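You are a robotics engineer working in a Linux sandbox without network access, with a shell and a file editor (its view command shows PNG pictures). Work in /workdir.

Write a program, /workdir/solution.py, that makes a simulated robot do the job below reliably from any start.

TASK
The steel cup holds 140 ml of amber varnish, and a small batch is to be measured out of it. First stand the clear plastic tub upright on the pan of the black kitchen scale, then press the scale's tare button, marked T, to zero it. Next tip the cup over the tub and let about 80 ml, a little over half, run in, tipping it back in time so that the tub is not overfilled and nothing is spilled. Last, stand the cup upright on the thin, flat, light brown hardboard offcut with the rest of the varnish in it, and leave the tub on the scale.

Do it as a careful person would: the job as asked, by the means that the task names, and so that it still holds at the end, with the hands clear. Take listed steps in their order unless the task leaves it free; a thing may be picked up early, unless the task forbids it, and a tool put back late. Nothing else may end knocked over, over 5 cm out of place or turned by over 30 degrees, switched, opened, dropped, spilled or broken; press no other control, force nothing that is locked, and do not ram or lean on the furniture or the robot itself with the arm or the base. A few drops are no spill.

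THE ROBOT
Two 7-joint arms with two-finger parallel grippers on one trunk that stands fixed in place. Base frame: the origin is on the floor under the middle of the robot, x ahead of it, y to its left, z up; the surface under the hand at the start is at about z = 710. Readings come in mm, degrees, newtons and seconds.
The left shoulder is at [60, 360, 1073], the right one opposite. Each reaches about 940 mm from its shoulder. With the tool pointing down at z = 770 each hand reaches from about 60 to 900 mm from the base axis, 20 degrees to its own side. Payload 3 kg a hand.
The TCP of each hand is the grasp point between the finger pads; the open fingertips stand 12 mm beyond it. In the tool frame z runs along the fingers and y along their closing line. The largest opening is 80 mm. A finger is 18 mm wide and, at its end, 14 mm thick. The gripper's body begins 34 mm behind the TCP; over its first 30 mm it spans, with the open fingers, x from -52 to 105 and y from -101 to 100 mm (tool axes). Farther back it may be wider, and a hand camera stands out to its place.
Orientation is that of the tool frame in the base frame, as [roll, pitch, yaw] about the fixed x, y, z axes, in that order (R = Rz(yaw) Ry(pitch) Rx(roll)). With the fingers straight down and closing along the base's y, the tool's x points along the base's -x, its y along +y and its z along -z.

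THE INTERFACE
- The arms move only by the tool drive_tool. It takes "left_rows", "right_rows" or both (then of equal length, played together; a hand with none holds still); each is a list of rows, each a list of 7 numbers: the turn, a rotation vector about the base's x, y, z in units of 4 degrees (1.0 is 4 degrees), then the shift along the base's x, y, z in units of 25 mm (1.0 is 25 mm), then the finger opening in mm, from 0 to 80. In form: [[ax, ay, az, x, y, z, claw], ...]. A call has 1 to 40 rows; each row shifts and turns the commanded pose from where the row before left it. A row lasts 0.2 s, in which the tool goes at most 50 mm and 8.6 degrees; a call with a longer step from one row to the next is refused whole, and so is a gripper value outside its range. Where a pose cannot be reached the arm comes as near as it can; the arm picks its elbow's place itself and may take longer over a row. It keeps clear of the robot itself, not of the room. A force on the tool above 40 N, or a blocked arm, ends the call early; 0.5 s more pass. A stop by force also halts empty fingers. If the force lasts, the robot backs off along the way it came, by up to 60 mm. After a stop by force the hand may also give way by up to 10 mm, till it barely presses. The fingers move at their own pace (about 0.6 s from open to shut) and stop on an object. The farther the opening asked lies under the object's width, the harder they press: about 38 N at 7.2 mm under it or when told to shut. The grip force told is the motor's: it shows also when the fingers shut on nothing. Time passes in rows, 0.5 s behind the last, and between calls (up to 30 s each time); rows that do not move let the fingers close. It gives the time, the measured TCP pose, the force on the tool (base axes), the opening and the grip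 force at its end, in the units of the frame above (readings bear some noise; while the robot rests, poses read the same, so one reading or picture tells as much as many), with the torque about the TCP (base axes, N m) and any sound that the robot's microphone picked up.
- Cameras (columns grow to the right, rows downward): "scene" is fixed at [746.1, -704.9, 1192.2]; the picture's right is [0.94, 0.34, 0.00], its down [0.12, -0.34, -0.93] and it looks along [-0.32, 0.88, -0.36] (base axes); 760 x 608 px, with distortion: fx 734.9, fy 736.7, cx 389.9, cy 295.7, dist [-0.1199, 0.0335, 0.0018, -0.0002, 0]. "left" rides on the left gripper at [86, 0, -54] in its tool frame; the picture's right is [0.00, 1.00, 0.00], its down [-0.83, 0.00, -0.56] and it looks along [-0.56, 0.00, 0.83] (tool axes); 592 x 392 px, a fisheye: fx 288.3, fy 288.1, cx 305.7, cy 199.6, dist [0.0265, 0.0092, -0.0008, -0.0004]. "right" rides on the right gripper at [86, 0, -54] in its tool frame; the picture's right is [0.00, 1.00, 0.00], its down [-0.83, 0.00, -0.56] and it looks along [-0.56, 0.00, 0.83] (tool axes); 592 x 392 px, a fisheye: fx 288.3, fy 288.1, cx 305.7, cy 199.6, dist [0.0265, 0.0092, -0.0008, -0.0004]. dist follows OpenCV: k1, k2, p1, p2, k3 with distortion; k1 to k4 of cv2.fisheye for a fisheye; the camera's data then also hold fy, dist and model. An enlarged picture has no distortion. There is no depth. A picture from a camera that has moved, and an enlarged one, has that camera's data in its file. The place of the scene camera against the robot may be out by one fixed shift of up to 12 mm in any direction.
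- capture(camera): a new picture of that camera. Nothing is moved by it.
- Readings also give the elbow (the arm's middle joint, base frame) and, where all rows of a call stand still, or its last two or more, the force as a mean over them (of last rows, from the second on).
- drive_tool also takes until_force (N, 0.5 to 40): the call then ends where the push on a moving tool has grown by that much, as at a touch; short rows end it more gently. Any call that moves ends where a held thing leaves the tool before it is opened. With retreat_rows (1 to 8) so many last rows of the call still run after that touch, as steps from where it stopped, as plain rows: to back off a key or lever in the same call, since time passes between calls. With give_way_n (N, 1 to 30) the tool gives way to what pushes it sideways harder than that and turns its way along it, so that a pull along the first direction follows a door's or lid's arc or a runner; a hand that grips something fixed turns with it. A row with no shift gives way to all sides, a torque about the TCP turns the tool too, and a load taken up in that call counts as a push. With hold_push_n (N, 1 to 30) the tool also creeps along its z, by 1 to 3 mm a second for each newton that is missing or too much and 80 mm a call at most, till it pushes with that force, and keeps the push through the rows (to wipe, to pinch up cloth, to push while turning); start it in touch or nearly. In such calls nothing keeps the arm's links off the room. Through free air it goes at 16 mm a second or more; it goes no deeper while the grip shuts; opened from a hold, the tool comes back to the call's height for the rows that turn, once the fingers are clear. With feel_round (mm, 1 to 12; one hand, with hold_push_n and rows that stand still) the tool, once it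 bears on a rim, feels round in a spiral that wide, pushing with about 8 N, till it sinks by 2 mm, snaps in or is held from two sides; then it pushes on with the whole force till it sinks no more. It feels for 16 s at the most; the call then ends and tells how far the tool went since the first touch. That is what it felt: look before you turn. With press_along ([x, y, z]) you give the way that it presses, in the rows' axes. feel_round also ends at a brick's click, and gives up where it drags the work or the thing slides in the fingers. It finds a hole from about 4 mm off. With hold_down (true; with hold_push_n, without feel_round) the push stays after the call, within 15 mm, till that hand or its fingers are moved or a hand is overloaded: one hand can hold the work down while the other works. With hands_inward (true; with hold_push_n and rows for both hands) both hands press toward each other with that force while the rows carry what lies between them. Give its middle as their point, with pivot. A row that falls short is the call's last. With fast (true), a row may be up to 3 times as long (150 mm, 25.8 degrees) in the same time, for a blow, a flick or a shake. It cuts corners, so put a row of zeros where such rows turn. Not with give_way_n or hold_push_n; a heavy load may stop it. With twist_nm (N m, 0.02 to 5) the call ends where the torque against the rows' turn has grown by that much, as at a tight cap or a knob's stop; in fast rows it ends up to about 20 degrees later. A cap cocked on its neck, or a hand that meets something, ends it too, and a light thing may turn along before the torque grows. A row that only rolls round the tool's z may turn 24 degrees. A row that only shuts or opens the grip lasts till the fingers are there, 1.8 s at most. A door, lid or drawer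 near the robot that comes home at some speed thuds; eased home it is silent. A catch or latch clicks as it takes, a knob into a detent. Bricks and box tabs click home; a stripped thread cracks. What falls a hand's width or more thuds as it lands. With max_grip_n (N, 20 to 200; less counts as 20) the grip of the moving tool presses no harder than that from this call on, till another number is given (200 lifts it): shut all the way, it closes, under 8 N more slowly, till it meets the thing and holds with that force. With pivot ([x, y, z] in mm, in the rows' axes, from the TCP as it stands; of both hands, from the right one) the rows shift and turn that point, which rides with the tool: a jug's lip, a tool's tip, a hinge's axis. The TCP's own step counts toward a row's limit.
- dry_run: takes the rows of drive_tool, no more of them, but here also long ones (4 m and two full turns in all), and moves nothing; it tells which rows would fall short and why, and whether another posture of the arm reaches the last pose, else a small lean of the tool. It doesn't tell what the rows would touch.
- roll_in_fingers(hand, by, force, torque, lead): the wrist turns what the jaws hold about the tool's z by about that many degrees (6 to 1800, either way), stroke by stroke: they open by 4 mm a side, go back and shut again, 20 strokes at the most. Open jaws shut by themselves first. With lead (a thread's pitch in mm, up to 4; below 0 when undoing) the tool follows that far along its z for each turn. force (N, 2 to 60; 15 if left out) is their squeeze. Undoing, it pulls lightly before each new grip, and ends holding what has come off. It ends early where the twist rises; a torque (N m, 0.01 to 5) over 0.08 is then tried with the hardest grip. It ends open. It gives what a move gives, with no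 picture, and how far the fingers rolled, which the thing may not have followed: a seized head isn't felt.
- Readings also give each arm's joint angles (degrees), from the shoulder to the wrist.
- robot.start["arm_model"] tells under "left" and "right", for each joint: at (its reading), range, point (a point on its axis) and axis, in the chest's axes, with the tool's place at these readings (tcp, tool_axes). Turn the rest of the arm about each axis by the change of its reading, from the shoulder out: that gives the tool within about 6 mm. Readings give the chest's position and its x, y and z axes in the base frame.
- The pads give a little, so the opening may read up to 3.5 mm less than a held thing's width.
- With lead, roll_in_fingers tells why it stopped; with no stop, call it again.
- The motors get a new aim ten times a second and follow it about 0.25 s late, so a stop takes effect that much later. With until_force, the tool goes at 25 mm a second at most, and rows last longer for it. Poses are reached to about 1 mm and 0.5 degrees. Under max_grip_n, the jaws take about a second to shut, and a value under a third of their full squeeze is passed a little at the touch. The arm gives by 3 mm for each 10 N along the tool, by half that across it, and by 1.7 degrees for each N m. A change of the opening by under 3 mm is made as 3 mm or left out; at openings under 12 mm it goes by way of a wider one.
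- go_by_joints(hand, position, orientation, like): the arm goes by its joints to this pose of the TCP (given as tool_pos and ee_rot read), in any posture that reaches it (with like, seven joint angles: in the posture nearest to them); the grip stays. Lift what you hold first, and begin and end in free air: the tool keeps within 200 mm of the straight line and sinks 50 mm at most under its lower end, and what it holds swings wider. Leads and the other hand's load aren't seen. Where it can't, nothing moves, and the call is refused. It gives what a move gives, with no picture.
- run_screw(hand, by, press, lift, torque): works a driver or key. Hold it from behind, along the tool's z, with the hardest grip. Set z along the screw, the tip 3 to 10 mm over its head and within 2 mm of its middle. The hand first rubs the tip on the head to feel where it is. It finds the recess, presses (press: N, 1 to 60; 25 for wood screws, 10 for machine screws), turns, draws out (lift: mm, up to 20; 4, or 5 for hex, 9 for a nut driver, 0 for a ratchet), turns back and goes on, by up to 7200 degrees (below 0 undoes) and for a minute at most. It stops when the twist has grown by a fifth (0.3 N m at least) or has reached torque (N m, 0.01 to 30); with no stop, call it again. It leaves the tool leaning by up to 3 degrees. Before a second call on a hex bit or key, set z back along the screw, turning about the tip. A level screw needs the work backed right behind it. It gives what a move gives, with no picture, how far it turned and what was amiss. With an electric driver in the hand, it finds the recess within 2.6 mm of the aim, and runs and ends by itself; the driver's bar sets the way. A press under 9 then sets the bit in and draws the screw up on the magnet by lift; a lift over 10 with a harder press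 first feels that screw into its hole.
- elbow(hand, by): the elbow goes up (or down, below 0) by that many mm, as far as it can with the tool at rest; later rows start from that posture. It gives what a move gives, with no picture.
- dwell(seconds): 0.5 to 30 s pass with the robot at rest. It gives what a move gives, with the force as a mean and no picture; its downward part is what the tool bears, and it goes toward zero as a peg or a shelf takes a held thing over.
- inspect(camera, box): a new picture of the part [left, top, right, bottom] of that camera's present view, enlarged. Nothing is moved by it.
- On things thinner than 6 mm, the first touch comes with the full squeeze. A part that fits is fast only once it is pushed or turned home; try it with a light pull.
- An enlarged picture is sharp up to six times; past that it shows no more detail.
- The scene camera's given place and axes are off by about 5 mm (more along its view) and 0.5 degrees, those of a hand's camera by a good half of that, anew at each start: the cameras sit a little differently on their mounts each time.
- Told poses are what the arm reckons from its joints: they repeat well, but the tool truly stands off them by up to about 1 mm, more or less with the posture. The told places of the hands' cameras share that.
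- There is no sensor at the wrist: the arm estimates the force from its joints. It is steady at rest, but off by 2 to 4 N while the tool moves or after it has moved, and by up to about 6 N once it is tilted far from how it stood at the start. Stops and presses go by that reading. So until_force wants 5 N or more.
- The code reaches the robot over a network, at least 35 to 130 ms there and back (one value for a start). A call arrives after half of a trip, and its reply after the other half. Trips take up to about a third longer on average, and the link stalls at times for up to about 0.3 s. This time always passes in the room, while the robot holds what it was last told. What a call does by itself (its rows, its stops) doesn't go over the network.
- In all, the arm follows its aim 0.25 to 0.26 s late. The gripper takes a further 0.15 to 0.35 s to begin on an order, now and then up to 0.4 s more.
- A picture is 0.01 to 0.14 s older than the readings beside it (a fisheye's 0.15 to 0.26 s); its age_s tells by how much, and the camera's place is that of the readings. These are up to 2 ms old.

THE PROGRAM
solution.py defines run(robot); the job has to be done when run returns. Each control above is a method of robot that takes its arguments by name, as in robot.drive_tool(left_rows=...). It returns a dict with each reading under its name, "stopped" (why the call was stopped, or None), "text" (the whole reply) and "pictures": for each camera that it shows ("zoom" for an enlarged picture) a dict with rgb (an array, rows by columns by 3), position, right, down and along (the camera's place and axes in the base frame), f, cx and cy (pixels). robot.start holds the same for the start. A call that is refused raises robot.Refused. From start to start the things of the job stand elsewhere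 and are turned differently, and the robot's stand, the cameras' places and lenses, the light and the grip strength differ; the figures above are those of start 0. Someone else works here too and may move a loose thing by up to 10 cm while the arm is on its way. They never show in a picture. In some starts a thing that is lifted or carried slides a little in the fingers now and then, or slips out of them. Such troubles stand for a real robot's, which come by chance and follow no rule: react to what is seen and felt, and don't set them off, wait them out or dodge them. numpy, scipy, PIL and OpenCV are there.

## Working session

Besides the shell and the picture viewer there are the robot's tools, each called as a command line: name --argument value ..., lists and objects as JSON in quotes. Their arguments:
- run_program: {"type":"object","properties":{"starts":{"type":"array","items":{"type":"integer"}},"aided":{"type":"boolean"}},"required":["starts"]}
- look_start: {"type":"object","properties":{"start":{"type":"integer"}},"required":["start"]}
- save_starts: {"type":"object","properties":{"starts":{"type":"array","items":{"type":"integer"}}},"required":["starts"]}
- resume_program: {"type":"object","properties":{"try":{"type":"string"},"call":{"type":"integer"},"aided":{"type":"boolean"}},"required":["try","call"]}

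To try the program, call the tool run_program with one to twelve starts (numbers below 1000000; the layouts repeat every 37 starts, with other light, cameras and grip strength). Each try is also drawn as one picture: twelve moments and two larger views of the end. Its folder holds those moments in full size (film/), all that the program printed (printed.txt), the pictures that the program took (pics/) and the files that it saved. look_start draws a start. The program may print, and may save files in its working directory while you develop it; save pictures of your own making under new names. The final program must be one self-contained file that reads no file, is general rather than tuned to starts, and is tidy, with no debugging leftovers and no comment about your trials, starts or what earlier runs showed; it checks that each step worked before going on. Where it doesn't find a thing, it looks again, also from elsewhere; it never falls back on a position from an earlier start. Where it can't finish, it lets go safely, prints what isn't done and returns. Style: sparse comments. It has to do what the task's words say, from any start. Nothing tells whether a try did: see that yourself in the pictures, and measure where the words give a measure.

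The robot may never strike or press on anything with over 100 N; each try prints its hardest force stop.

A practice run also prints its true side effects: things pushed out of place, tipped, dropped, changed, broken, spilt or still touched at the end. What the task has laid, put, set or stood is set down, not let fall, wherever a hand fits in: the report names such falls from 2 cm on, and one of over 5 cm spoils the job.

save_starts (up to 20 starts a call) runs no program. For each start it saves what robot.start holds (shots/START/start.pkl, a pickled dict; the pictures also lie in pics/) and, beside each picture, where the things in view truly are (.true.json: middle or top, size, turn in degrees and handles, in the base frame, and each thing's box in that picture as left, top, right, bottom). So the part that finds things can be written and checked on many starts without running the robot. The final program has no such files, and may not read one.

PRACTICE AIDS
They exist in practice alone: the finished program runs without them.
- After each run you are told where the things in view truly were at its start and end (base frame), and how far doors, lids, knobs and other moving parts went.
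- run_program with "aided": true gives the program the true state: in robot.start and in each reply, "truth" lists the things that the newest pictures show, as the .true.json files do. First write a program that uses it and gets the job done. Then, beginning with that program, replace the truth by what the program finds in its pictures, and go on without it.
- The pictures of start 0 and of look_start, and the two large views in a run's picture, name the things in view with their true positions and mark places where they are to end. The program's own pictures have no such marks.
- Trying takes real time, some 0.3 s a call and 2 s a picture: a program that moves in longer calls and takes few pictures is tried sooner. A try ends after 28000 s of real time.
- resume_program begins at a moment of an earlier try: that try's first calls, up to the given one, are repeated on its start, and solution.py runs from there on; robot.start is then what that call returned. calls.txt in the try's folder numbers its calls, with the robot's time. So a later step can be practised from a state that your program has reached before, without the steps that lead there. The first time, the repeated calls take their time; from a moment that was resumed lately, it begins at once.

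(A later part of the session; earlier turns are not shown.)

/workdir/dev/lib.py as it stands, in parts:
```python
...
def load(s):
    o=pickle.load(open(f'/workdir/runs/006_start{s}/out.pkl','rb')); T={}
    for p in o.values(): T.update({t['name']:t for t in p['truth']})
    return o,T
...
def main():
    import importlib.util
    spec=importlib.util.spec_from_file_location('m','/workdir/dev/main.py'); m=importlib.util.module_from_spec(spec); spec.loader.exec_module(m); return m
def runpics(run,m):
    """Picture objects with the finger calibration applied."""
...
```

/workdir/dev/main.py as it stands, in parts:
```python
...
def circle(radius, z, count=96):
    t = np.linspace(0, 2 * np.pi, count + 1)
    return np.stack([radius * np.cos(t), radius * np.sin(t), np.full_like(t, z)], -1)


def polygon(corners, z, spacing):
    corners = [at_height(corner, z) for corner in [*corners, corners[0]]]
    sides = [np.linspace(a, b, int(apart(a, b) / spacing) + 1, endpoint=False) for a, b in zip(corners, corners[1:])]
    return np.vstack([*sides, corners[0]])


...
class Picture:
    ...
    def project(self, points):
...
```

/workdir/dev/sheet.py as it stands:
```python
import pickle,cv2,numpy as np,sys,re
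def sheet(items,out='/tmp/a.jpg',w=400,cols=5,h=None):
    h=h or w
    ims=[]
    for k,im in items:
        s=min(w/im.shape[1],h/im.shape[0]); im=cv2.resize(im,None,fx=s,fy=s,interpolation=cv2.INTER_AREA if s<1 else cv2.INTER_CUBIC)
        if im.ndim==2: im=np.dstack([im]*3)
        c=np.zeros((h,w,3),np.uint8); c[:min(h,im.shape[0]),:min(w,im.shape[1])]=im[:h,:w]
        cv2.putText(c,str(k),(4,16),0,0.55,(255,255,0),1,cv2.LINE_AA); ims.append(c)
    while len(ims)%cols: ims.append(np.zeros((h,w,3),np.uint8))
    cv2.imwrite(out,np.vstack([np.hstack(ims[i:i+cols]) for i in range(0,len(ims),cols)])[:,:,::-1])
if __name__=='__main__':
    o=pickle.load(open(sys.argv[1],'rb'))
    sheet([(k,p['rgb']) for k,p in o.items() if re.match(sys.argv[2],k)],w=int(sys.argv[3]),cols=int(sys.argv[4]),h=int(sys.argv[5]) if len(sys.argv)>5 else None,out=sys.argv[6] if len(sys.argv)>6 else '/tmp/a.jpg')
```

```bash
cd /workdir && cat dev/tail.py dev/sum.sh dev/lib.py dev/show.py; ls; ls runs 2>/dev/null | tail -20
```

```text
# ---- dev instrumentation
import pickle, sys
np.set_printoptions(precision=1, suppress=True, linewidth=200)
OUT, TRUTH, LOG = {}, {}, []
def log(*a):
    LOG.append(' '.join(str(x) for x in a))
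class Spy:
    def __init__(s, r): s.r = r; s.start = r.start; s.Refused = r.Refused; s.clock = 0; s.note(r.start)
    def note(s, rep):
        TRUTH.update({t['name']: t for t in rep.get('truth', [])})
        s.clock = rep.get('clock', s.clock)
    def __getattr__(s, name):
        def call(**kw):
            rep = getattr(s.r, name)(**kw); s.note(rep)
            if name == 'drive_tool':
                h = 'left' if 'left_rows' in kw else 'right'
                log('  %.1f' % s.clock, h[0], next(f for f in (sys._getframe(i).f_code.co_name for i in range(2, 8)) if f not in ('<genexpr>', 'drive', 'move', 'hover', 'aim', 'g')), rep[h + '_tool_pos'], 'w', rep[h + '_width'], 'F', rep[h + '_contact_force'], 'q', np.round(rep[h + '_joint angles']).astype(int), (rep['stopped'] or '')[:90])
                if rep['stopped'] and 'as was asked' not in rep['stopped']: print('STOP %.1f' % s.clock, rep[h + '_tool_pos'], rep['stopped'][:100])
            if name in ('capture', 'inspect'):
                for k, p in rep['pictures'].items():
                    if name == 'capture' or KEEP_ZOOM: OUT['%03d_%s' % (len(OUT), k)] = dict(p, truth=rep.get('truth'), clock=s.clock)
            return rep
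        return call
KEEP_ZOOM = False
def true_place(name):
    t = TRUTH.get({'find_tub': 'clear plastic tub', 'find_tub_on_pan': 'clear plastic tub', 'find_cup': 'steel varnish cup', 'find_offcut': 'hardboard offcut', 'find_scale': 'kitchen scale'}[name])
    if t is None: return None
    c = np.array(t['centre'], float)
    if name == 'find_offcut': c += turn('z', t['yaw']) @ [-4, 9, 0]
    if name == 'find_scale': c += turn('z', t['yaw'] + 90) @ [-86, 0, 0]
    return c[:2]
def spy_finder(name):
    f = globals()[name]
    def g(picture, near, reach, *a):
        x = f(picture, near, reach, *a); c = true_place(name)
        log(name, 'pic', len(OUT) - 1, 'near', np.array(near[:2]), reach, '->', x, 'err', None if x is None or c is None else x[:2] - c)
        return x
    globals()[name] = g
for _n in ('find_tub_on_pan', 'find_tub', 'find_cup', 'find_offcut', 'find_scale'): spy_finder(_n)
def spy_method(cls, name, show):
    f = getattr(cls, name)
    def g(self, *a, **k):
        x = f(self, *a, **k); log(name, show(self, x, a)); return x
    setattr(cls, name, g)
spy_method(Job, 'measure_hold', lambda j, x, a: (j.rim, round(j.lean, 1), [TRUTH.get('steel varnish cup', {}).get(k) for k in ('centre', 'tilt')]))
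spy_method(Job, 'roomiest', lambda j, x, a: (list(a[0]).index(x), round(float(x))))
spy_method(Job, 'weigh', lambda j, x, a: (x, j.robot.clock))
spy_method(Job, 'tip_cup', lambda j, x, a: round(float(a[1]), 1))
spy_method(Job, 'update_grams', lambda j, x, a: (round(float(j.tilt), 1), j.grams, x, j.lacking(), round(float(j.content())), j.robot.clock))
spy_method(Job, 'sees_cup_on_offcut', lambda j, x, a: x)
_trace = trace
def trace(picture, outlines, pose, least):
    if sys._getframe(1).f_code.co_name == 'find': return _trace(picture, outlines, pose, least)
    p = _trace(picture, outlines, pose, -9); c = picture.closed(placed(outlines[0], p))
    if least < 0.5 or c < 0.9: log('trace', round(float(c), 2), least)
    return p if c > least else None
GLYPHS = []
_glyphs = glyphs
def glyphs(picture, scale):
    g = _glyphs(picture, scale); GLYPHS.append(g); return g
_Missed = Missed
class Missed(_Missed):
    def __init__(s, why): super().__init__(why); print('MISSED:', why); log('MISSED', why)
_run = run
def run(robot):
    try:
        (dev_run if 'dev_run' in globals() else _run)(Spy(robot))
    finally:
        open('log.txt', 'w').write('\n'.join(LOG) + '\n')
        for p in OUT.values(): p['rgb'] = cv2.imencode('.png', p['rgb'])[1]
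        pickle.dump(OUT, open('out.pkl', 'wb')); pickle.dump(GLYPHS, open('glyphs.pkl', 'wb'))
#!/bin/bash
# usage: sum.sh RUNPREFIX : compact log summary
for d in /workdir/runs/$1*; do python3 - "$d" <<'PY'
import sys,re
d=sys.argv[1]; L=open(d+'/log.txt').read()
errs={}
for n,reach,e in re.findall(r'(find_\w+) pic \d+ near \[[^\]]*\] (\d+) -> \[[^\]]*\] err \[([^\]]*)\]',L):
    if reach!='330': errs.setdefault(n[5:],[]).append(sum(float(x)**2 for x in e.split())**.5)
none=re.findall(r'(find_\w+) pic (\d+) near \[[^\]]*\] (130|20|48) -> None',L)
print(d.split('/')[-1],{k:round(max(v),1) for k,v in errs.items()},'none',[(a[5:],b) for a,b,c in none],'trace',re.findall(r'trace (\S+)',L),'room',re.findall(r'roomiest \((\d)',L))
print('   hold',[(a.replace(' ',''),b,c) for a,b,c in re.findall(r'measure_hold \(array\(\[([^\]]*)\]\), np.float64\(([^)]*)\), .*?(\d+|None)\]\)',L)],'tilt',re.findall(r'update_grams \(([^,]*),',L)[-1:],'unread',len(re.findall(r'weigh \(None',L)),re.findall(r'MISSED.*',L))
PY
done
import sys,glob,json; sys.path.insert(0,'/workdir/dev')
from sheet import *
for f in ['base','cam','top','kin']: exec(open(f'/workdir/dev/{f}.py').read())
np.set_printoptions(precision=2,suppress=True,linewidth=200)
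S12=[0,1,3,6,9,11,12,15,22,23,29,30]
def load(s):
    o=pickle.load(open(f'/workdir/runs/006_start{s}/out.pkl','rb')); T={}
    for p in o.values(): T.update({t['name']:t for t in p['truth']})
    return o,T
exec(open('/workdir/dev/edge.py').read())
def tool_pic(p):
    pos,R=p['tool']; q=dict(p); q['position']=R.T@(p['position']-pos)
    for k in ['right','down','along']: q[k]=R.T@p[k]
    return q
exec(open('/workdir/dev/cal.py').read())
def cring(c,r,z,n=48):
    t=np.linspace(0,2*np.pi,n+1); return np.stack([c[0]+r*np.cos(t),c[1]+r*np.sin(t),np.full(n+1,float(z))],-1)
def calibrated(s):
    o,T=load(s); CAL=pickle.load(open('/tmp/cal.pkl','rb'))
    for k,p in o.items():
        if 'tool' in p: p['position']=p['position']+p['tool'][1]@CAL[s][0 if k in('sl','obsl','cup','off') else 1]
    return o,T
def crop(p,P,half,lines=(),k=4,cols=[(0,255,0),(255,0,255),(0,255,255)]):
    q=project(p,P); x0,y0=int(q[0]-half),int(q[1]-half)
    M=np.array([[k,0,-k*x0+(k-1)/2],[0,k,-k*y0+(k-1)/2]],float)
    im=cv2.warpAffine(p['rgb'],M,(2*half*k,2*half*k),flags=cv2.INTER_CUBIC)
    for i,L in enumerate(lines):
        uv=project(p,L)@M[:,:2].T+M[:,2]
        for a in uv.reshape(-1,2): cv2.circle(im,(int(round(a[0])),int(round(a[1]))),1,cols[i%len(cols)],-1)
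    return im
from scipy.ndimage import maximum_filter
exec(open('/workdir/dev/see.py').read())
def shot(s):
    st=pickle.load(open(f'/workdir/shots/{s}/start.pkl','rb')); T={}
    for f in glob.glob(f'/workdir/shots/{s}/pics/*.true.json'):
        j=json.load(open(f)); j=j if isinstance(j,list) else j.get('things',j)
        T.update({t['name']:t for t in j})
    return st['pictures'],T
def views(keys=('sl','sr','obsl','scale','tub','obsr','cup','off'),shots=True):
    for s in S12:
        o,T=calibrated(s)
        for k in keys: yield f'{s}{k}',add_mask(o[k]),T
    if shots:
        for s in range(37):
            o,T=shot(s)
            for k in('left','right'): yield f'{s}{k}',add_mask(o[k]),T
def visible(p,c,r,z):
    return sample(p,cring(c,r,z)[None],p['seen']).mean()
def pics(run):
    o=pickle.load(open(f'/workdir/runs/{run}/out.pkl','rb'))
    for p in o.values(): p['rgb']=cv2.imdecode(p['rgb'],1)
    return {int(k[:3]):dict(p,cam=k[4:]) for k,p in o.items()}
def main():
    import importlib.util
    spec=importlib.util.spec_from_file_location('m','/workdir/dev/main.py'); m=importlib.util.module_from_spec(spec); spec.loader.exec_module(m); return m
def runpics(run,m):
    """Picture objects with the finger calibration applied."""
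    o=pics(run); s=int(run.split('start')[1]); C=np.array([m.CAMERA[k] for k in('right','down','along')]).T; out={}
    sh={c:m.camera_shift([p for p in o.values() if p['cam']==c][:1]) for c in('left','right')}
    for k,p in o.items():
        if p['cam'] in sh:
            A=np.array([p['right'],p['down'],p['along']]).T; R=A@C.T
            P=m.Picture(p,R@sh[p['cam']]); P.R=R; P.tcp=np.array(p['position'])-R@m.CAMERA['position']; P.cam=p['cam']
            P.truth={t['name']:t for t in (p.get('truth') or [])}; out[k]=P
    return out
exec(open('/workdir/dev/lib.py').read())
o=pics(sys.argv[1]); ks=[int(k) for k in sys.argv[2].split(',')] if len(sys.argv)>2 and sys.argv[2]!='all' else [k for k,p in o.items() if p['cam']!='zoom']
w=int(sys.argv[3]) if len(sys.argv)>3 else 480
sheet([(f"{k} {o[k]['cam']}",o[k]['rgb']) for k in ks],w=w,cols=min(len(ks),1920//w),h=w*2//3)
dev
mont.py
pics
runs
shots
solution.py
start0
tabl.py
010_start2
010_start4
010_start8
011_start0
012_start0
012_start13
012_start17
012_start21
012_start37
013_start0
014_start15
014_start5
014_start7
014_start9
015_start10
015_start16
015_start22
015_start29
015_start31
015_start32
```

```bash
cd /workdir && sed -n 325,530p dev/main.py
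```

```text
    """The number on the display, or None if any sign of it is in doubt."""
    signs = glyphs(picture, scale)
    shapes = [np.array([*map(float, ''.join(digit.split()))]) for digit in DIGITS]
    text = ''
    for width, height, small in signs[:-1]:
        if height < 5 and not text:
            text = '-'
            continue
        match = [np.corrcoef(small.ravel(), shape)[0, 1] for shape in shapes]
        if not max(match) > 0.85 or width > height:
            return None
        text += str(np.argmax(match))
    return int(text) if text.strip('-') else None


def camera_shift(pictures):
    """How far a hand's camera sits off its told place, in tool axes, from where it sees the open fingers."""
    view = Picture({**pictures[0], **CAMERA})
    lines = np.linspace(FINGER_EDGES[:, 0], FINGER_EDGES[:, 1], 10, axis=1)
    lines = np.concatenate([lines, lines * [1, -1, 1]])
    shifts = np.mgrid[-9:10, -9:10, -6:7:2].reshape(3, -1).T @ view.axes.T
    view.field = np.mean([edge_field(p['rgb'], 2.0, 0.9) for p in pictures], 0)
    rough = shifts[view.edges(lines - shifts[:, None, None]).mean((1, 2)).argmax()]
    view.field = np.mean([edge_field(p['rgb'], 1.0, 0.75) for p in pictures], 0)
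    return climb(lambda v: view.edges(lines - v).mean(), rough, 0.6)


class Hand:
    def __init__(self, robot, side):
        self.robot, self.side = robot, side
        self.state = robot.start
        self.opening = 80.0
        self.shift = np.zeros(3)
        self.picture = None

    @property
    def position(self):
        return np.array(self.state[self.side + '_tool_pos'], float)

    @property
    def axes(self):
        return turn('xyz', self.state[self.side + '_ee_rot'])

    @property
    def width(self):
        return self.state[self.side + '_width']

    def drive(self, steps, **options):
        rows = [[*map(float, step), float(self.opening)] for step in steps]
        self.state = self.robot.drive_tool(**{self.side + '_rows': rows}, **options)

    def way_to(self, position, axes):
        spin = Rotation.from_matrix(axes @ self.axes.T).as_rotvec(degrees=True)
        return np.concatenate([spin / 4, (position - self.position) / 25])

    def move(self, position, axes=None, speed=230, spin=40):
        """Go along a straight line with eased ends; tells whether the hand got there."""
        axes = self.axes if axes is None else axes
        way = self.way_to(position, axes)
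        seconds = 1.5 * max(4 * np.linalg.norm(way[:3]) / spin, 25 * np.linalg.norm(way[3:]) / speed)
        t = np.linspace(0, 1, int(seconds / 0.2) + 2)
        steps = np.diff(3 * t ** 2 - 2 * t ** 3)[:, None] * way
        for first in range(0, len(steps), 40):
            self.drive(steps[first:first + 40])
            if self.state['stopped']:
                raise Missed(f'the {self.side} hand was stopped or lost its load')
        return np.abs(self.way_to(position, axes) * [4, 4, 4, 25, 25, 25]).max() < 8

    def feel(self, position, force):
        """Go slowly until something is touched; tells by how much the hand fell short."""
        way = self.way_to(position, self.axes)
        count = int(25 * np.linalg.norm(way) / 5) + 1
        self.drive([way / count] * count, until_force=force)
        return np.linalg.norm(position - self.position)

    def grip(self, opening, **options):
        self.opening = opening
        self.drive(np.zeros((3, 6)), **options)

    def let_go(self, opening):
        self.grip(opening)
        if self.position[2] < BENCH + 90:
            self.hover(self.position, self.axes, 80)

    def hover(self, position, axes, distance):
        """Go to that far short of a pose, along the fingers."""
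        self.move(position - distance * axes[:, 2], axes)

    def aim(self, camera, axes):
        self.move(camera - axes @ CAMERA['position'], axes)

    def wait(self, seconds):
        self.state = self.robot.dwell(seconds=seconds)

    def look(self):
        self.wait(0.5)
        self.picture = Picture(self.robot.capture(camera=self.side)['pictures'][self.side], self.axes @ self.shift)
        return self.picture

    def zoom(self, box):
        return Picture(self.robot.inspect(camera=self.side, box=box)['pictures']['zoom'], self.axes @ self.shift)

    def rise(self, z):
        if self.position[2] < z:
            self.move(at_height(self.position, z), speed=150)

    def rest(self):
        self.rise(CLEAR + 45)
        self.opening = 80
        self.move(REST[self.side], tool_axes(180))


class Job:
    def __init__(self, robot):
        self.robot = robot
        self.left, self.right = Hand(robot, 'left'), Hand(robot, 'right')
        self.overviews = []
        self.scale = self.tub = self.cup = self.offcut = None
        self.tub_floor = self.cup_floor = BENCH
        self.rim, self.lean = None, CUP_LEAN
        self.grams = self.tilt = 0

    # Looking

    def survey(self):
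        for hand in self.left, self.right:
            first, axes = self.robot.start['pictures'][hand.side], hand.axes
            hand.aim(LOOKOUTS[hand.side][0], tool_axes(180, 25))
            second = hand.look().data
            hand.shift = camera_shift([first, second])
            self.overviews += [Picture(second, hand.axes @ hand.shift), Picture(first, axes @ hand.shift)]
        self.left.rest()

        def sighting(finder, pictures):
            poses = (finder(picture, picture.position, 330) for picture in pictures)
            return next((pose for pose in poses if pose is not None), None)

        self.scale = sighting(find_scale, self.overviews[1:])
        self.tub = sighting(find_tub, self.overviews[2:])
        self.cup = sighting(find_cup, self.overviews)
        self.offcut = sighting(find_offcut, self.overviews)

    def search(self, hand, finder, name):
        hand.rise(CLEAR + 50)
        for lookout in LOOKOUTS[hand.side]:
            hand.aim(lookout, tool_axes(180, self.lean if hand is self.left else 25))
            pose = finder(hand.look(), lookout, 330)
            if pose is not None:
                return pose
        raise Failed(f'the {name} was not found')

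    def locate(self, hand, finder, name, guess, approach):
        """Look at a thing from the place that `approach` goes to, until it is where it was expected."""
        for _ in range(5):
            if guess is None:
                guess = self.search(hand, finder, name)
            approach(guess)
            pose = finder(hand.look(), guess, 130)
            if pose is not None and apart(pose, guess) < 15:
                return pose
            guess = pose
        raise Failed(f'the {name} could not be located')

    def inspect_scale(self):
        def approach(scale):
            self.right.rise(CLEAR)
            self.right.aim(placed([-45, -25, PAN + 230], scale), tool_axes(180 + scale[2], 5))

        self.scale = self.locate(self.right, find_scale, 'scale', self.scale, approach)

    def weigh(self, patience=8):
        """The display's reading once it has come to rest, or None if it can't be read."""
        view = self.right.picture
        pixels = view.project(placed(polygon(DISPLAY, PAN, 10), self.scale))
        middle, half = pixels.mean(0), max(np.ptp(pixels, axis=0).max() * 0.7, 45)
        box = [int(v) for v in (*np.maximum(middle - half, 0), *np.minimum(middle + half, view.rgb.shape[1::-1]))]
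        grams = None
        for _ in range(patience):
            self.right.wait(0.8)
            before, grams = grams, read_grams(self.right.zoom(box), self.scale)
            if grams is not None and grams == before:
                break
        return grams

    def crowding(self, position, axes, taking):
        """How much of the hand would be near the cup, the tub, or anything else that isn't bare bench."""
        hull = position + HULL @ axes.T
        count = 0
        for name, place, radius, top in (('cup', self.cup, CUP_RADIUS, self.cup_floor + CUP_HEIGHT),
                                         ('tub', self.tub, TUB_RADIUS, self.tub_floor + TUB_HEIGHT)):
            if place is not None and name != taking:
                depth = np.minimum(radius + 20 - np.linalg.norm(hull[:, :2] - place, axis=1), top + 15 - hull[:, 2])
                count += np.maximum(depth, 0).sum() / 5
        free = hull[:, 2] > CLEAR - 20
        for picture in self.overviews:
            light, red = picture.tone('light', hull)[0], picture.tone('red', hull)[0]
            free |= (np.abs(light) < 0.7) & (np.abs(red) < 0.2)
        on_scale = (hull - at_height(self.scale, 0)) @ turn('z', self.scale[2])
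        free |= (np.abs(on_scale[:, 0] - 86) < 140) & (np.abs(on_scale[:, 1]) < 115)
        return count + 0.3 * np.count_nonzero(~free)

    def roomiest(self, choices, pose_for, taking=None):
        """The choice that leaves the hand most room; the earlier ones are preferred."""
        costs = [self.crowding(*pose_for(choice), taking) + 0.7 * rank for rank, choice in enumerate(choices)]
        return choices[int(np.argmin(costs))]
```

```bash
cd /workdir && cat shots/32/pics/000_scene.true.json | python3 -c "
import json,sys
j=json.load(sys.stdin); j=j if isinstance(j,list) else j.get('things',j)
for t in j: print(t)
"; ls runs/015_start32 runs/015_start32/film; grep -v "weigh\|tip_cup\|update_grams" runs/015_start32/log.txt | tail -75 | cut -c1-230
```

```text
{'name': 'clear plastic tub', 'centre': [519.0, -252.0, 732.0], 'size': [98.0, 96.0, 44.0], 'yaw': -70.0, 'tilt': 0, 'foot_top_z': [710.0, 754.0], 'box': [329, 236, 381, 273]}
{'name': 'kitchen scale pan', 'top': [718.0, 70.0, 728.0], 'size': [146.0, 140.0], 'yaw': -90.0}
{'name': 'kitchen scale tare button', 'centre': [614.0, 15.0, 729.0], 'handles': [[614.0, 15.0, 731.0]], 'moves': 'slides', 'axis': [0.0, 0.0, -1.0], 'now': -0.0, 'shut_open': [0.0, 2.0], 'box': [258, 317, 269, 324]}
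{'name': 'steel varnish cup', 'centre': [444.0, -19.0, 742.0], 'size': [72.0, 70.0, 63.0], 'yaw': -9.0, 'tilt': 0, 'foot_top_z': [710.0, 773.0], 'box': [351, 282, 398, 336]}
{'name': 'hardboard offcut', 'centre': [368.0, 270.0, 712.0], 'size': [108.0, 173.0, 3.0], 'yaw': -33.0, 'tilt': 0, 'foot_top_z': [710.0, 713.0], 'box': [345, 432, 476, 511]}
{'name': 'vice jaw', 'centre': [532.0, 350.0, 780.0], 'moves': 'slides', 'axis': [0.0, 1.0, 0.0], 'now': 0.0, 'shut_open': [0.0, 80.0], 'box': [149, 390, 298, 510]}
{'name': 'cotton rag', 'centre': [573.0, -433.0, 715.0], 'corners': [[482.0, -531.0, 713.0], [664.0, -529.0, 712.0], [658.0, -333.0, 711.0], [481.0, -339.0, 714.0]], 'top_z': 733.0, 'own_corners': [[658.0, -333.0, 711.0], [481.0, -339.0, 714.0], [482.0, -531.0, 713.0], [664.0, -529.0, 712.0]], 'lies_open': 0.87, 'box': [297, 207, 393, 250]}
{'name': 'vice screw bar', 'centre': [532.0, 425.0, 756.0], 'handles': [[532.0, 427.0, 756.0]], 'moves': 'turns', 'axis': [0.0, -1.0, 0.0], 'pivot': [532.0, 409.0, 756.0], 'now': 0.0, 'shut_open': [0.0, 200.0], 'box': [128, 484, 294, 531]}
{'name': 'soldering station switch', 'centre': [743.0, -312.0, 744.0], 'handles': [[738.0, -312.0, 742.0]], 'moves': 'turns', 'axis': [0.0, 1.0, 0.0], 'pivot': [758.0, -312.0, 750.0], 'now': -22.0, 'shut_open': [-22.0, 22.0], 'box': [246, 228, 259, 237]}
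{'name': 'paint brush', 'centre': [780.0, 310.0, 718.0], 'size': [220.0, 51.0, 17.0], 'yaw': -177.0, 'tilt': 0, 'foot_top_z': [710.0, 727.0], 'handles': [[844.0, 313.0, 718.0]], 'box': [-9, 418, 153, 461]}
{'name': 'soldering iron', 'centre': [727.0, -155.0, 752.0], 'size': [206.0, 24.0, 24.0], 'yaw': 180.0, 'tilt': 2, 'foot_top_z': [737.0, 767.0], 'box': [177, 252, 288, 268]}
{'name': 'soldering iron rest', 'centre': [740.0, -155.0, 737.0], 'size': [150.0, 60.0, 55.0], 'yaw': 180.0, 'tilt': 0, 'foot_top_z': [710.0, 765.0], 'box': [184, 250, 272, 290]}
{'name': 'reel of solder', 'centre': [685.0, -65.0, 725.0], 'size': [58.0, 55.0, 30.0], 'yaw': 180.0, 'tilt': 0, 'foot_top_z': [710.0, 740.0], 'box': [222, 283, 256, 311]}
{'name': 'red test prod', 'centre': [655.0, -510.0, 718.0], 'size': [130.0, 20.0, 17.0], 'yaw': 180.0, 'tilt': 0, 'foot_top_z': [710.0, 727.0], 'box': [292, 210, 345, 218]}
{'name': 'soldering station', 'centre': [820.0, -280.0, 752.0], 'size': [120.0, 110.0, 85.0], 'yaw': 180.0, 'tilt': 0, 'foot_top_z': [710.0, 795.0], 'box': [171, 204, 250, 261]}
{'name': 'kitchen scale', 'centre': [700.0, 70.0, 719.0], 'size': [170.0, 220.0, 18.0], 'yaw': -90.0, 'tilt': 0, 'foot_top_z': [710.0, 728.0], 'box': [109, 305, 282, 374]}
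runs/015_start32:
calls.txt
film
film.png
glyphs.pkl
log.txt
out.pkl
pics
printed.txt
solution.py

runs/015_start32/film:
00_0s.png
01_19s.png
02_40s.png
03_60s.png
04_81s.png
05_101s.png
06_113s.png
07_133s.png
08_158s.png
09_190s.png
10_226s.png
11_258s.png
  185.6 l call [722.2, 101.9, 905.0] w 69.7 F [2.5, 1.2, -2.9] q [11 41  3 86 43 61 65] 
roomiest (2, -155)
  190.1 l call [461.2, 327.7, 903.1] w 69.7 F [0.3, -0.6, -0.7] q [  0  12  -2 129  15  76  15] 
find_offcut pic 13 near [364.5 280.6] 130 -> [363.9 278.7 327.2] err [-5.7 -1. ]
measure_hold (array([ 10.8,  -0.1, -10. ]), np.float64(38.2), [[460.0, 325.0, 885.0], 1])
roomiest (2, -155)
  195.4 l call [366.1, 279.3, 902.8] w 69.7 F [1.1, 0.7, 2.0] q [  3  -2   2 149  19  69  18] 
  197.4 l call [365.6, 280.2, 783.1] w 69.7 F [-0.5, -1.2, -0.7] q [  4  18   3 147  23  51  11] 
  198.8 l call [366.1, 280.1, 770.0] w 69.7 F [-0.6, 0.1, 1.2] q [  4  20   3 147  24  49  10] stopped in row 5 (left hand): the force on the tool passed its limit at 40 N (the readings
  200.4 l call [366.6, 280.0, 769.9] w 79.8 F [0.1, -0.8, 2.1] q [  4  20   3 147  24  49  10] 
  201.6 l call [378.3, 286.4, 799.3] w 79.8 F [-1.7, -1.4, 1.6] q [  3  16   2 145  21  56  12] stopped in row 3 (left hand): the force on the tool passed its limit at 40 N (the readings
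MISSED the left hand was stopped or lost its load
  202.8 l call [378.3, 286.4, 799.1] w 79.8 F [-0.6, -1.1, 0.6] q [  3  16   2 145  21  55  12] 
  203.9 l call [424.1, 307.4, 861.8] w 79.8 F [-0.2, 0.3, 1.2] q [  2  12   0 137  17  68  14] 
  205.1 r call [399.8, -469.7, 999.8] w 79.8 F [-2.2, 0.2, 1.3] q [ -1 -30 -17 158 -11  51 -10] 
  205.9 r call [399.9, -469.7, 1000.0] w 79.8 F [-1.6, 0.5, 1.8] q [ -2 -30 -17 158 -11  50  -9] 
roomiest (0, -127)
  208.4 l call [492.3, 47.2, 856.3] w 79.8 F [0.2, 1.4, 2.7] q [ 14  24  12 123  46  52  44] 
find_cup pic 15 near [442.3 -18.9] 130 -> None err None
  210.9 l call [491.6, 47.4, 904.3] w 79.8 F [-1.2, -0.1, -0.3] q [ 14  18  12 124  44  57  48] 
  213.6 l call [412.0, 169.7, 993.8] w 79.8 F [-1.4, -0.9, 0.7] q [ 11   3  11 126  13  89  17] 
find_cup pic 16 near [380 170] 330 -> [368.1 282.3] err [-1.9  2.3]
roomiest (2, -154)
  217.1 l call [442.6, 318.4, 855.8] w 79.8 F [-0.6, 0.0, 2.0] q [ -1  16   0 133  17  69  14] 
find_cup pic 17 near [368.1 282.3] 130 -> [367.3 279.6] err [-2.7 -0.4]
roomiest (2, -155)
  219.6 l call [425.4, 309.0, 833.4] w 79.8 F [0.2, 0.9, 2.0] q [  0  16   1 137  18  65  13] stopped in row 3 (left hand): the force on the tool passed its limit at 40 N (the readings
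MISSED the left hand was stopped or lost its load
  220.8 l call [425.6, 309.1, 833.5] w 79.8 F [-0.2, 0.6, 1.7] q [  0  17   1 136  18  65  13] 
  221.7 l call [425.5, 308.9, 855.5] w 79.8 F [0.5, 1.1, -0.6] q [  0  14   1 137  18  68  14] 
  222.9 r call [400.0, -469.7, 1000.0] w 79.8 F [-1.0, 0.6, 1.1] q [ -2 -30 -17 158 -11  51  -9] 
  223.7 r call [400.0, -469.7, 1000.0] w 79.8 F [-1.0, 0.6, 1.0] q [ -2 -30 -17 158 -11  51  -9] 
roomiest (2, -155)
  224.5 l call [442.4, 315.3, 855.2] w 79.8 F [-1.7, 0.8, 0.1] q [ -1  16   0 133  17  69  14] 
find_cup pic 18 near [367.3 279.6] 130 -> [367.6 279.9] err [-2.4 -0.1]
roomiest (2, -155)
  226.9 l call [426.0, 307.5, 833.5] w 79.8 F [-0.8, 0.2, 4.3] q [  0  17   1 136  18  65  13] stopped in row 3 (left hand): the force on the tool passed its limit at 40 N (the readings
MISSED the left hand was stopped or lost its load
  228.3 l call [426.9, 307.5, 833.7] w 79.8 F [1.7, -0.7, 1.1] q [  0  17   1 136  18  65  13] 
  229.2 l call [427.1, 307.5, 855.1] w 79.8 F [0.1, 0.1, -0.7] q [  0  14   1 136  18  68  14] 
  230.4 r call [400.0, -469.7, 1000.0] w 79.8 F [-2.0, 0.8, 1.7] q [ -2 -30 -17 158 -11  51  -9] 
  231.2 r call [400.0, -469.7, 1000.0] w 79.8 F [-2.1, 0.9, 1.6] q [ -2 -30 -17 158 -11  51  -9] 
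roomiest (2, -155)
  232.0 l call [442.0, 315.4, 855.8] w 79.8 F [-0.8, -0.7, 0.4] q [ -1  16   0 133  17  69  14] 
find_cup pic 19 near [367.6 279.9] 130 -> [367.7 279.8] err [-2.3 -0.2]
roomiest (2, -155)
  234.4 l call [425.9, 307.6, 833.4] w 79.8 F [-1.2, -0.5, 3.5] q [  0  17   1 136  18  65  13] stopped in row 3 (left hand): the force on the tool passed its limit at 40 N (the readings
MISSED the left hand was stopped or lost its load
  235.6 l call [426.2, 307.7, 833.5] w 79.8 F [-0.6, -0.7, 2.5] q [  0  17   1 136  18  65  13] 
  236.6 l call [426.4, 307.7, 854.9] w 79.8 F [-0.3, 0.3, -0.4] q [  0  14   1 136  18  68  14] 
  237.7 r call [400.0, -469.7, 1000.0] w 79.8 F [-2.4, 1.0, 0.4] q [ -2 -30 -17 158 -11  51  -9] 
  238.5 r call [400.0, -469.7, 1000.0] w 79.8 F [-2.4, 1.1, 0.4] q [ -2 -30 -17 158 -11  51  -9] 
  239.3 l call [426.4, 307.6, 855.3] w 79.8 F [0.2, 0.4, 0.2] q [  0  14   1 136  18  68  14] 
roomiest (2, -155)
  240.2 l call [442.5, 315.0, 855.5] w 79.8 F [-0.9, -0.9, 1.2] q [ -1  16   0 133  17  69  14] 
find_cup pic 20 near [367.7 279.8] 130 -> [367.1 279.6] err [-2.9 -0.4]
roomiest (2, -155)
  242.7 l call [425.8, 307.3, 833.5] w 79.8 F [0.6, -0.5, 1.0] q [  0  17   1 136  18  65  13] stopped in row 3 (left hand): the force on the tool passed its limit at 40 N (the readings
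MISSED the left hand was stopped or lost its load
  243.9 l call [426.1, 307.4, 833.6] w 79.8 F [0.9, -0.5, 1.3] q [  0  17   1 136  18  65  13] 
  244.9 l call [426.3, 307.2, 855.2] w 79.8 F [0.1, -1.2, -1.0] q [  0  14   1 136  18  68  14] 
  246.1 r call [400.0, -469.7, 1000.0] w 79.8 F [-1.3, 1.2, -0.3] q [ -2 -30 -17 158 -11  51  -9] 
  246.8 r call [400.0, -469.7, 1000.0] w 79.8 F [-1.3, 1.2, -0.4] q [ -2 -30 -17 158 -11  51  -9] 
roomiest (2, -155)
  247.6 l call [441.4, 314.9, 855.3] w 79.8 F [-2.0, -1.5, 0.8] q [ -1  16   0 133  17  69  14] 
find_cup pic 21 near [367.1 279.6] 130 -> [367.4 280. ] err [-2.6  0. ]
roomiest (2, -155)
  250.0 l call [425.2, 307.2, 833.4] w 79.8 F [-1.4, 1.1, 3.2] q [  0  17   1 136  18  65  13] stopped in row 3 (left hand): the force on the tool passed its limit at 40 N (the readings
MISSED the left hand was stopped or lost its load
  251.2 l call [425.4, 307.2, 833.5] w 79.8 F [-1.5, 0.7, 2.5] q [  0  17   1 136  18  65  13] 
  252.1 l call [425.4, 307.2, 854.5] w 79.8 F [-1.1, 0.9, -2.1] q [  0  14   1 136  18  68  14] 
  253.3 r call [400.0, -469.7, 1000.0] w 79.8 F [-0.5, 0.7, -0.9] q [ -2 -30 -17 158 -11  51  -9] 
  254.1 r call [400.0, -469.7, 1000.0] w 79.8 F [-0.6, 0.7, -1.0] q [ -2 -30 -17 158 -11  51  -9] 
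  255.3 l call [425.3, 307.0, 900.3] w 79.8 F [0.9, 2.9, 1.5] q [  0   8   1 136  17  74  16] 
  257.8 l call [420.2, 430.7, 1000.1] w 79.8 F [0.5, -1.7, 0.8] q [ -6 -26  -6 157  -3  50  -8] 
```

```bash
cd /workdir && python3 dev/show.py 015_start32 all 480; python3 -c "
from PIL import Image
ims=[Image.open(f'runs/015_start32/film/{n}').convert('RGB') for n in ('09_190s.png','10_226s.png')]
print(ims[0].size)
w,h=ims[0].size
o=Image.new('RGB',(2*w,h)); o.paste(ims[0],(0,0)); o.paste(ims[1],(w,0)); o.save('/tmp/b.jpg',quality=90)
"
```

```text
(640, 400)
```

View /tmp/a.jpg

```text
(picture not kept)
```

View /tmp/b.jpg

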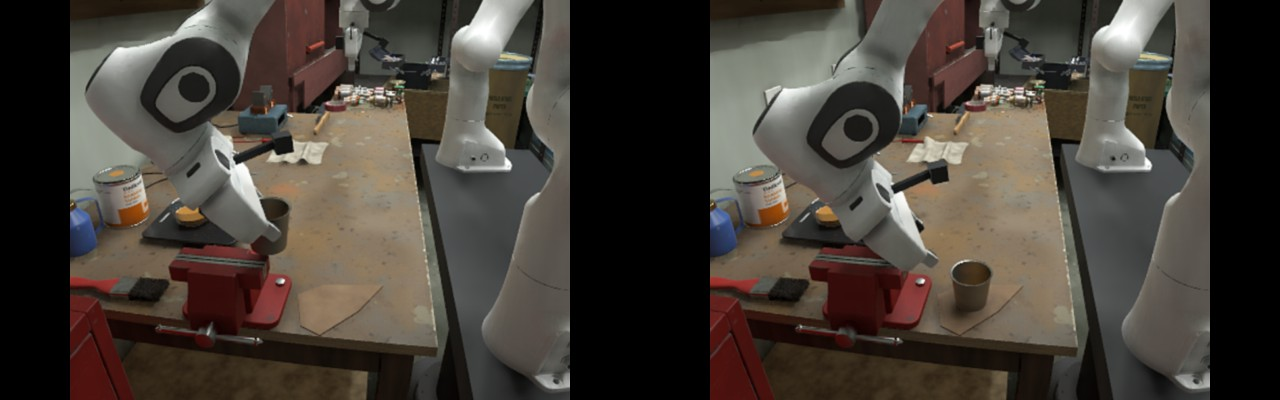

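```bash
cd /workdir && cat dev/kin.py; cat > /tmp/v.py <<'E'
exec(open('/workdir/dev/lib.py').read())
m=main(); P=runpics('015_start32',m)
def box(x0,x1,y0,y1,z0,z1):
    L=[]
    for z in (z0,z1):
        L.append(m.polygon([(x0,y0),(x1,y0),(x1,y1),(x0,y1)],z,3))
    for x in (x0,x1):
        for y in (y0,y1): L.append(np.linspace([x,y,z0],[x,y,z1],20))
    return np.vstack(L)
B=[box(470,594,326,374,795,825),box(492,572,235,326,725,790),box(450,614,205,350,710,722)]
ims=[]
for k in (0,16,17,6):
    p=P[k]; im=cv2.resize(p.rgb,None,fx=2,fy=2,interpolation=cv2.INTER_CUBIC)
    im=np.clip(im*1.5,0,255).astype(np.uint8)
    for b,c in zip(B,[(0,255,0),(255,255,0),(0,255,255)]):
        for u in p.project(b)*2+.5: cv2.circle(im,(int(u[0]),int(u[1])),1,c,-1)
    ims.append(im[:,300:])
cv2.imwrite('/tmp/a.jpg',np.vstack([np.hstack(ims[:2]),np.hstack(ims[2:])])[...,::-1])
E
python3 /tmp/v.py
```

```text
from scipy.optimize import least_squares
class Kin:
    def __init__(s, start, hand):
        m = start['arm_model'][hand]
        A, o = np.array(start['chest axes'], float).T, np.array(start['chest position'], float)
        s.at, s.range = np.array(m['at']), np.array(m['range'])
        s.pt, s.ax = np.array(m['point']) @ A.T + o, np.array(m['axis']) @ A.T
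        s.ax /= np.linalg.norm(s.ax,axis=1)[:,None]
        s.tcp, s.R = A @ m['tcp'] + o, A @ np.array(m['tool_axes']).T
    def fk(s, q):
        turns = Rot.from_rotvec(s.ax * (np.asarray(q) - s.at)[:, None], degrees=True).as_matrix()
        R, t, pts, axes = np.eye(3), np.zeros(3), [], []
        for M, p, a in zip(turns, s.pt, s.ax):
            pts.append(R @ p + t); axes.append(R @ a)
            t = t + R @ (p - M @ p); R = R @ M
        return R @ s.tcp + t, R @ s.R, np.array(pts), np.array(axes)
    def ik(s, pos, R, q0, w=0.02):
        def f(q):
            p, M, _, _ = s.fk(q)
            mid=s.range.mean(1); half=(s.range[:,1]-s.range[:,0])/2
            return np.r_[p - pos, 5*Rot.from_matrix(M @ R.T).as_rotvec(degrees=True), w*50*((q-mid)/half)**3, w*0.3*q[2]]
        r = least_squares(f, np.clip(q0, s.range[:,0]+1, s.range[:,1]-1), bounds=(s.range[:,0], s.range[:,1]))
        return r.x, np.linalg.norm(r.fun[:6])
```

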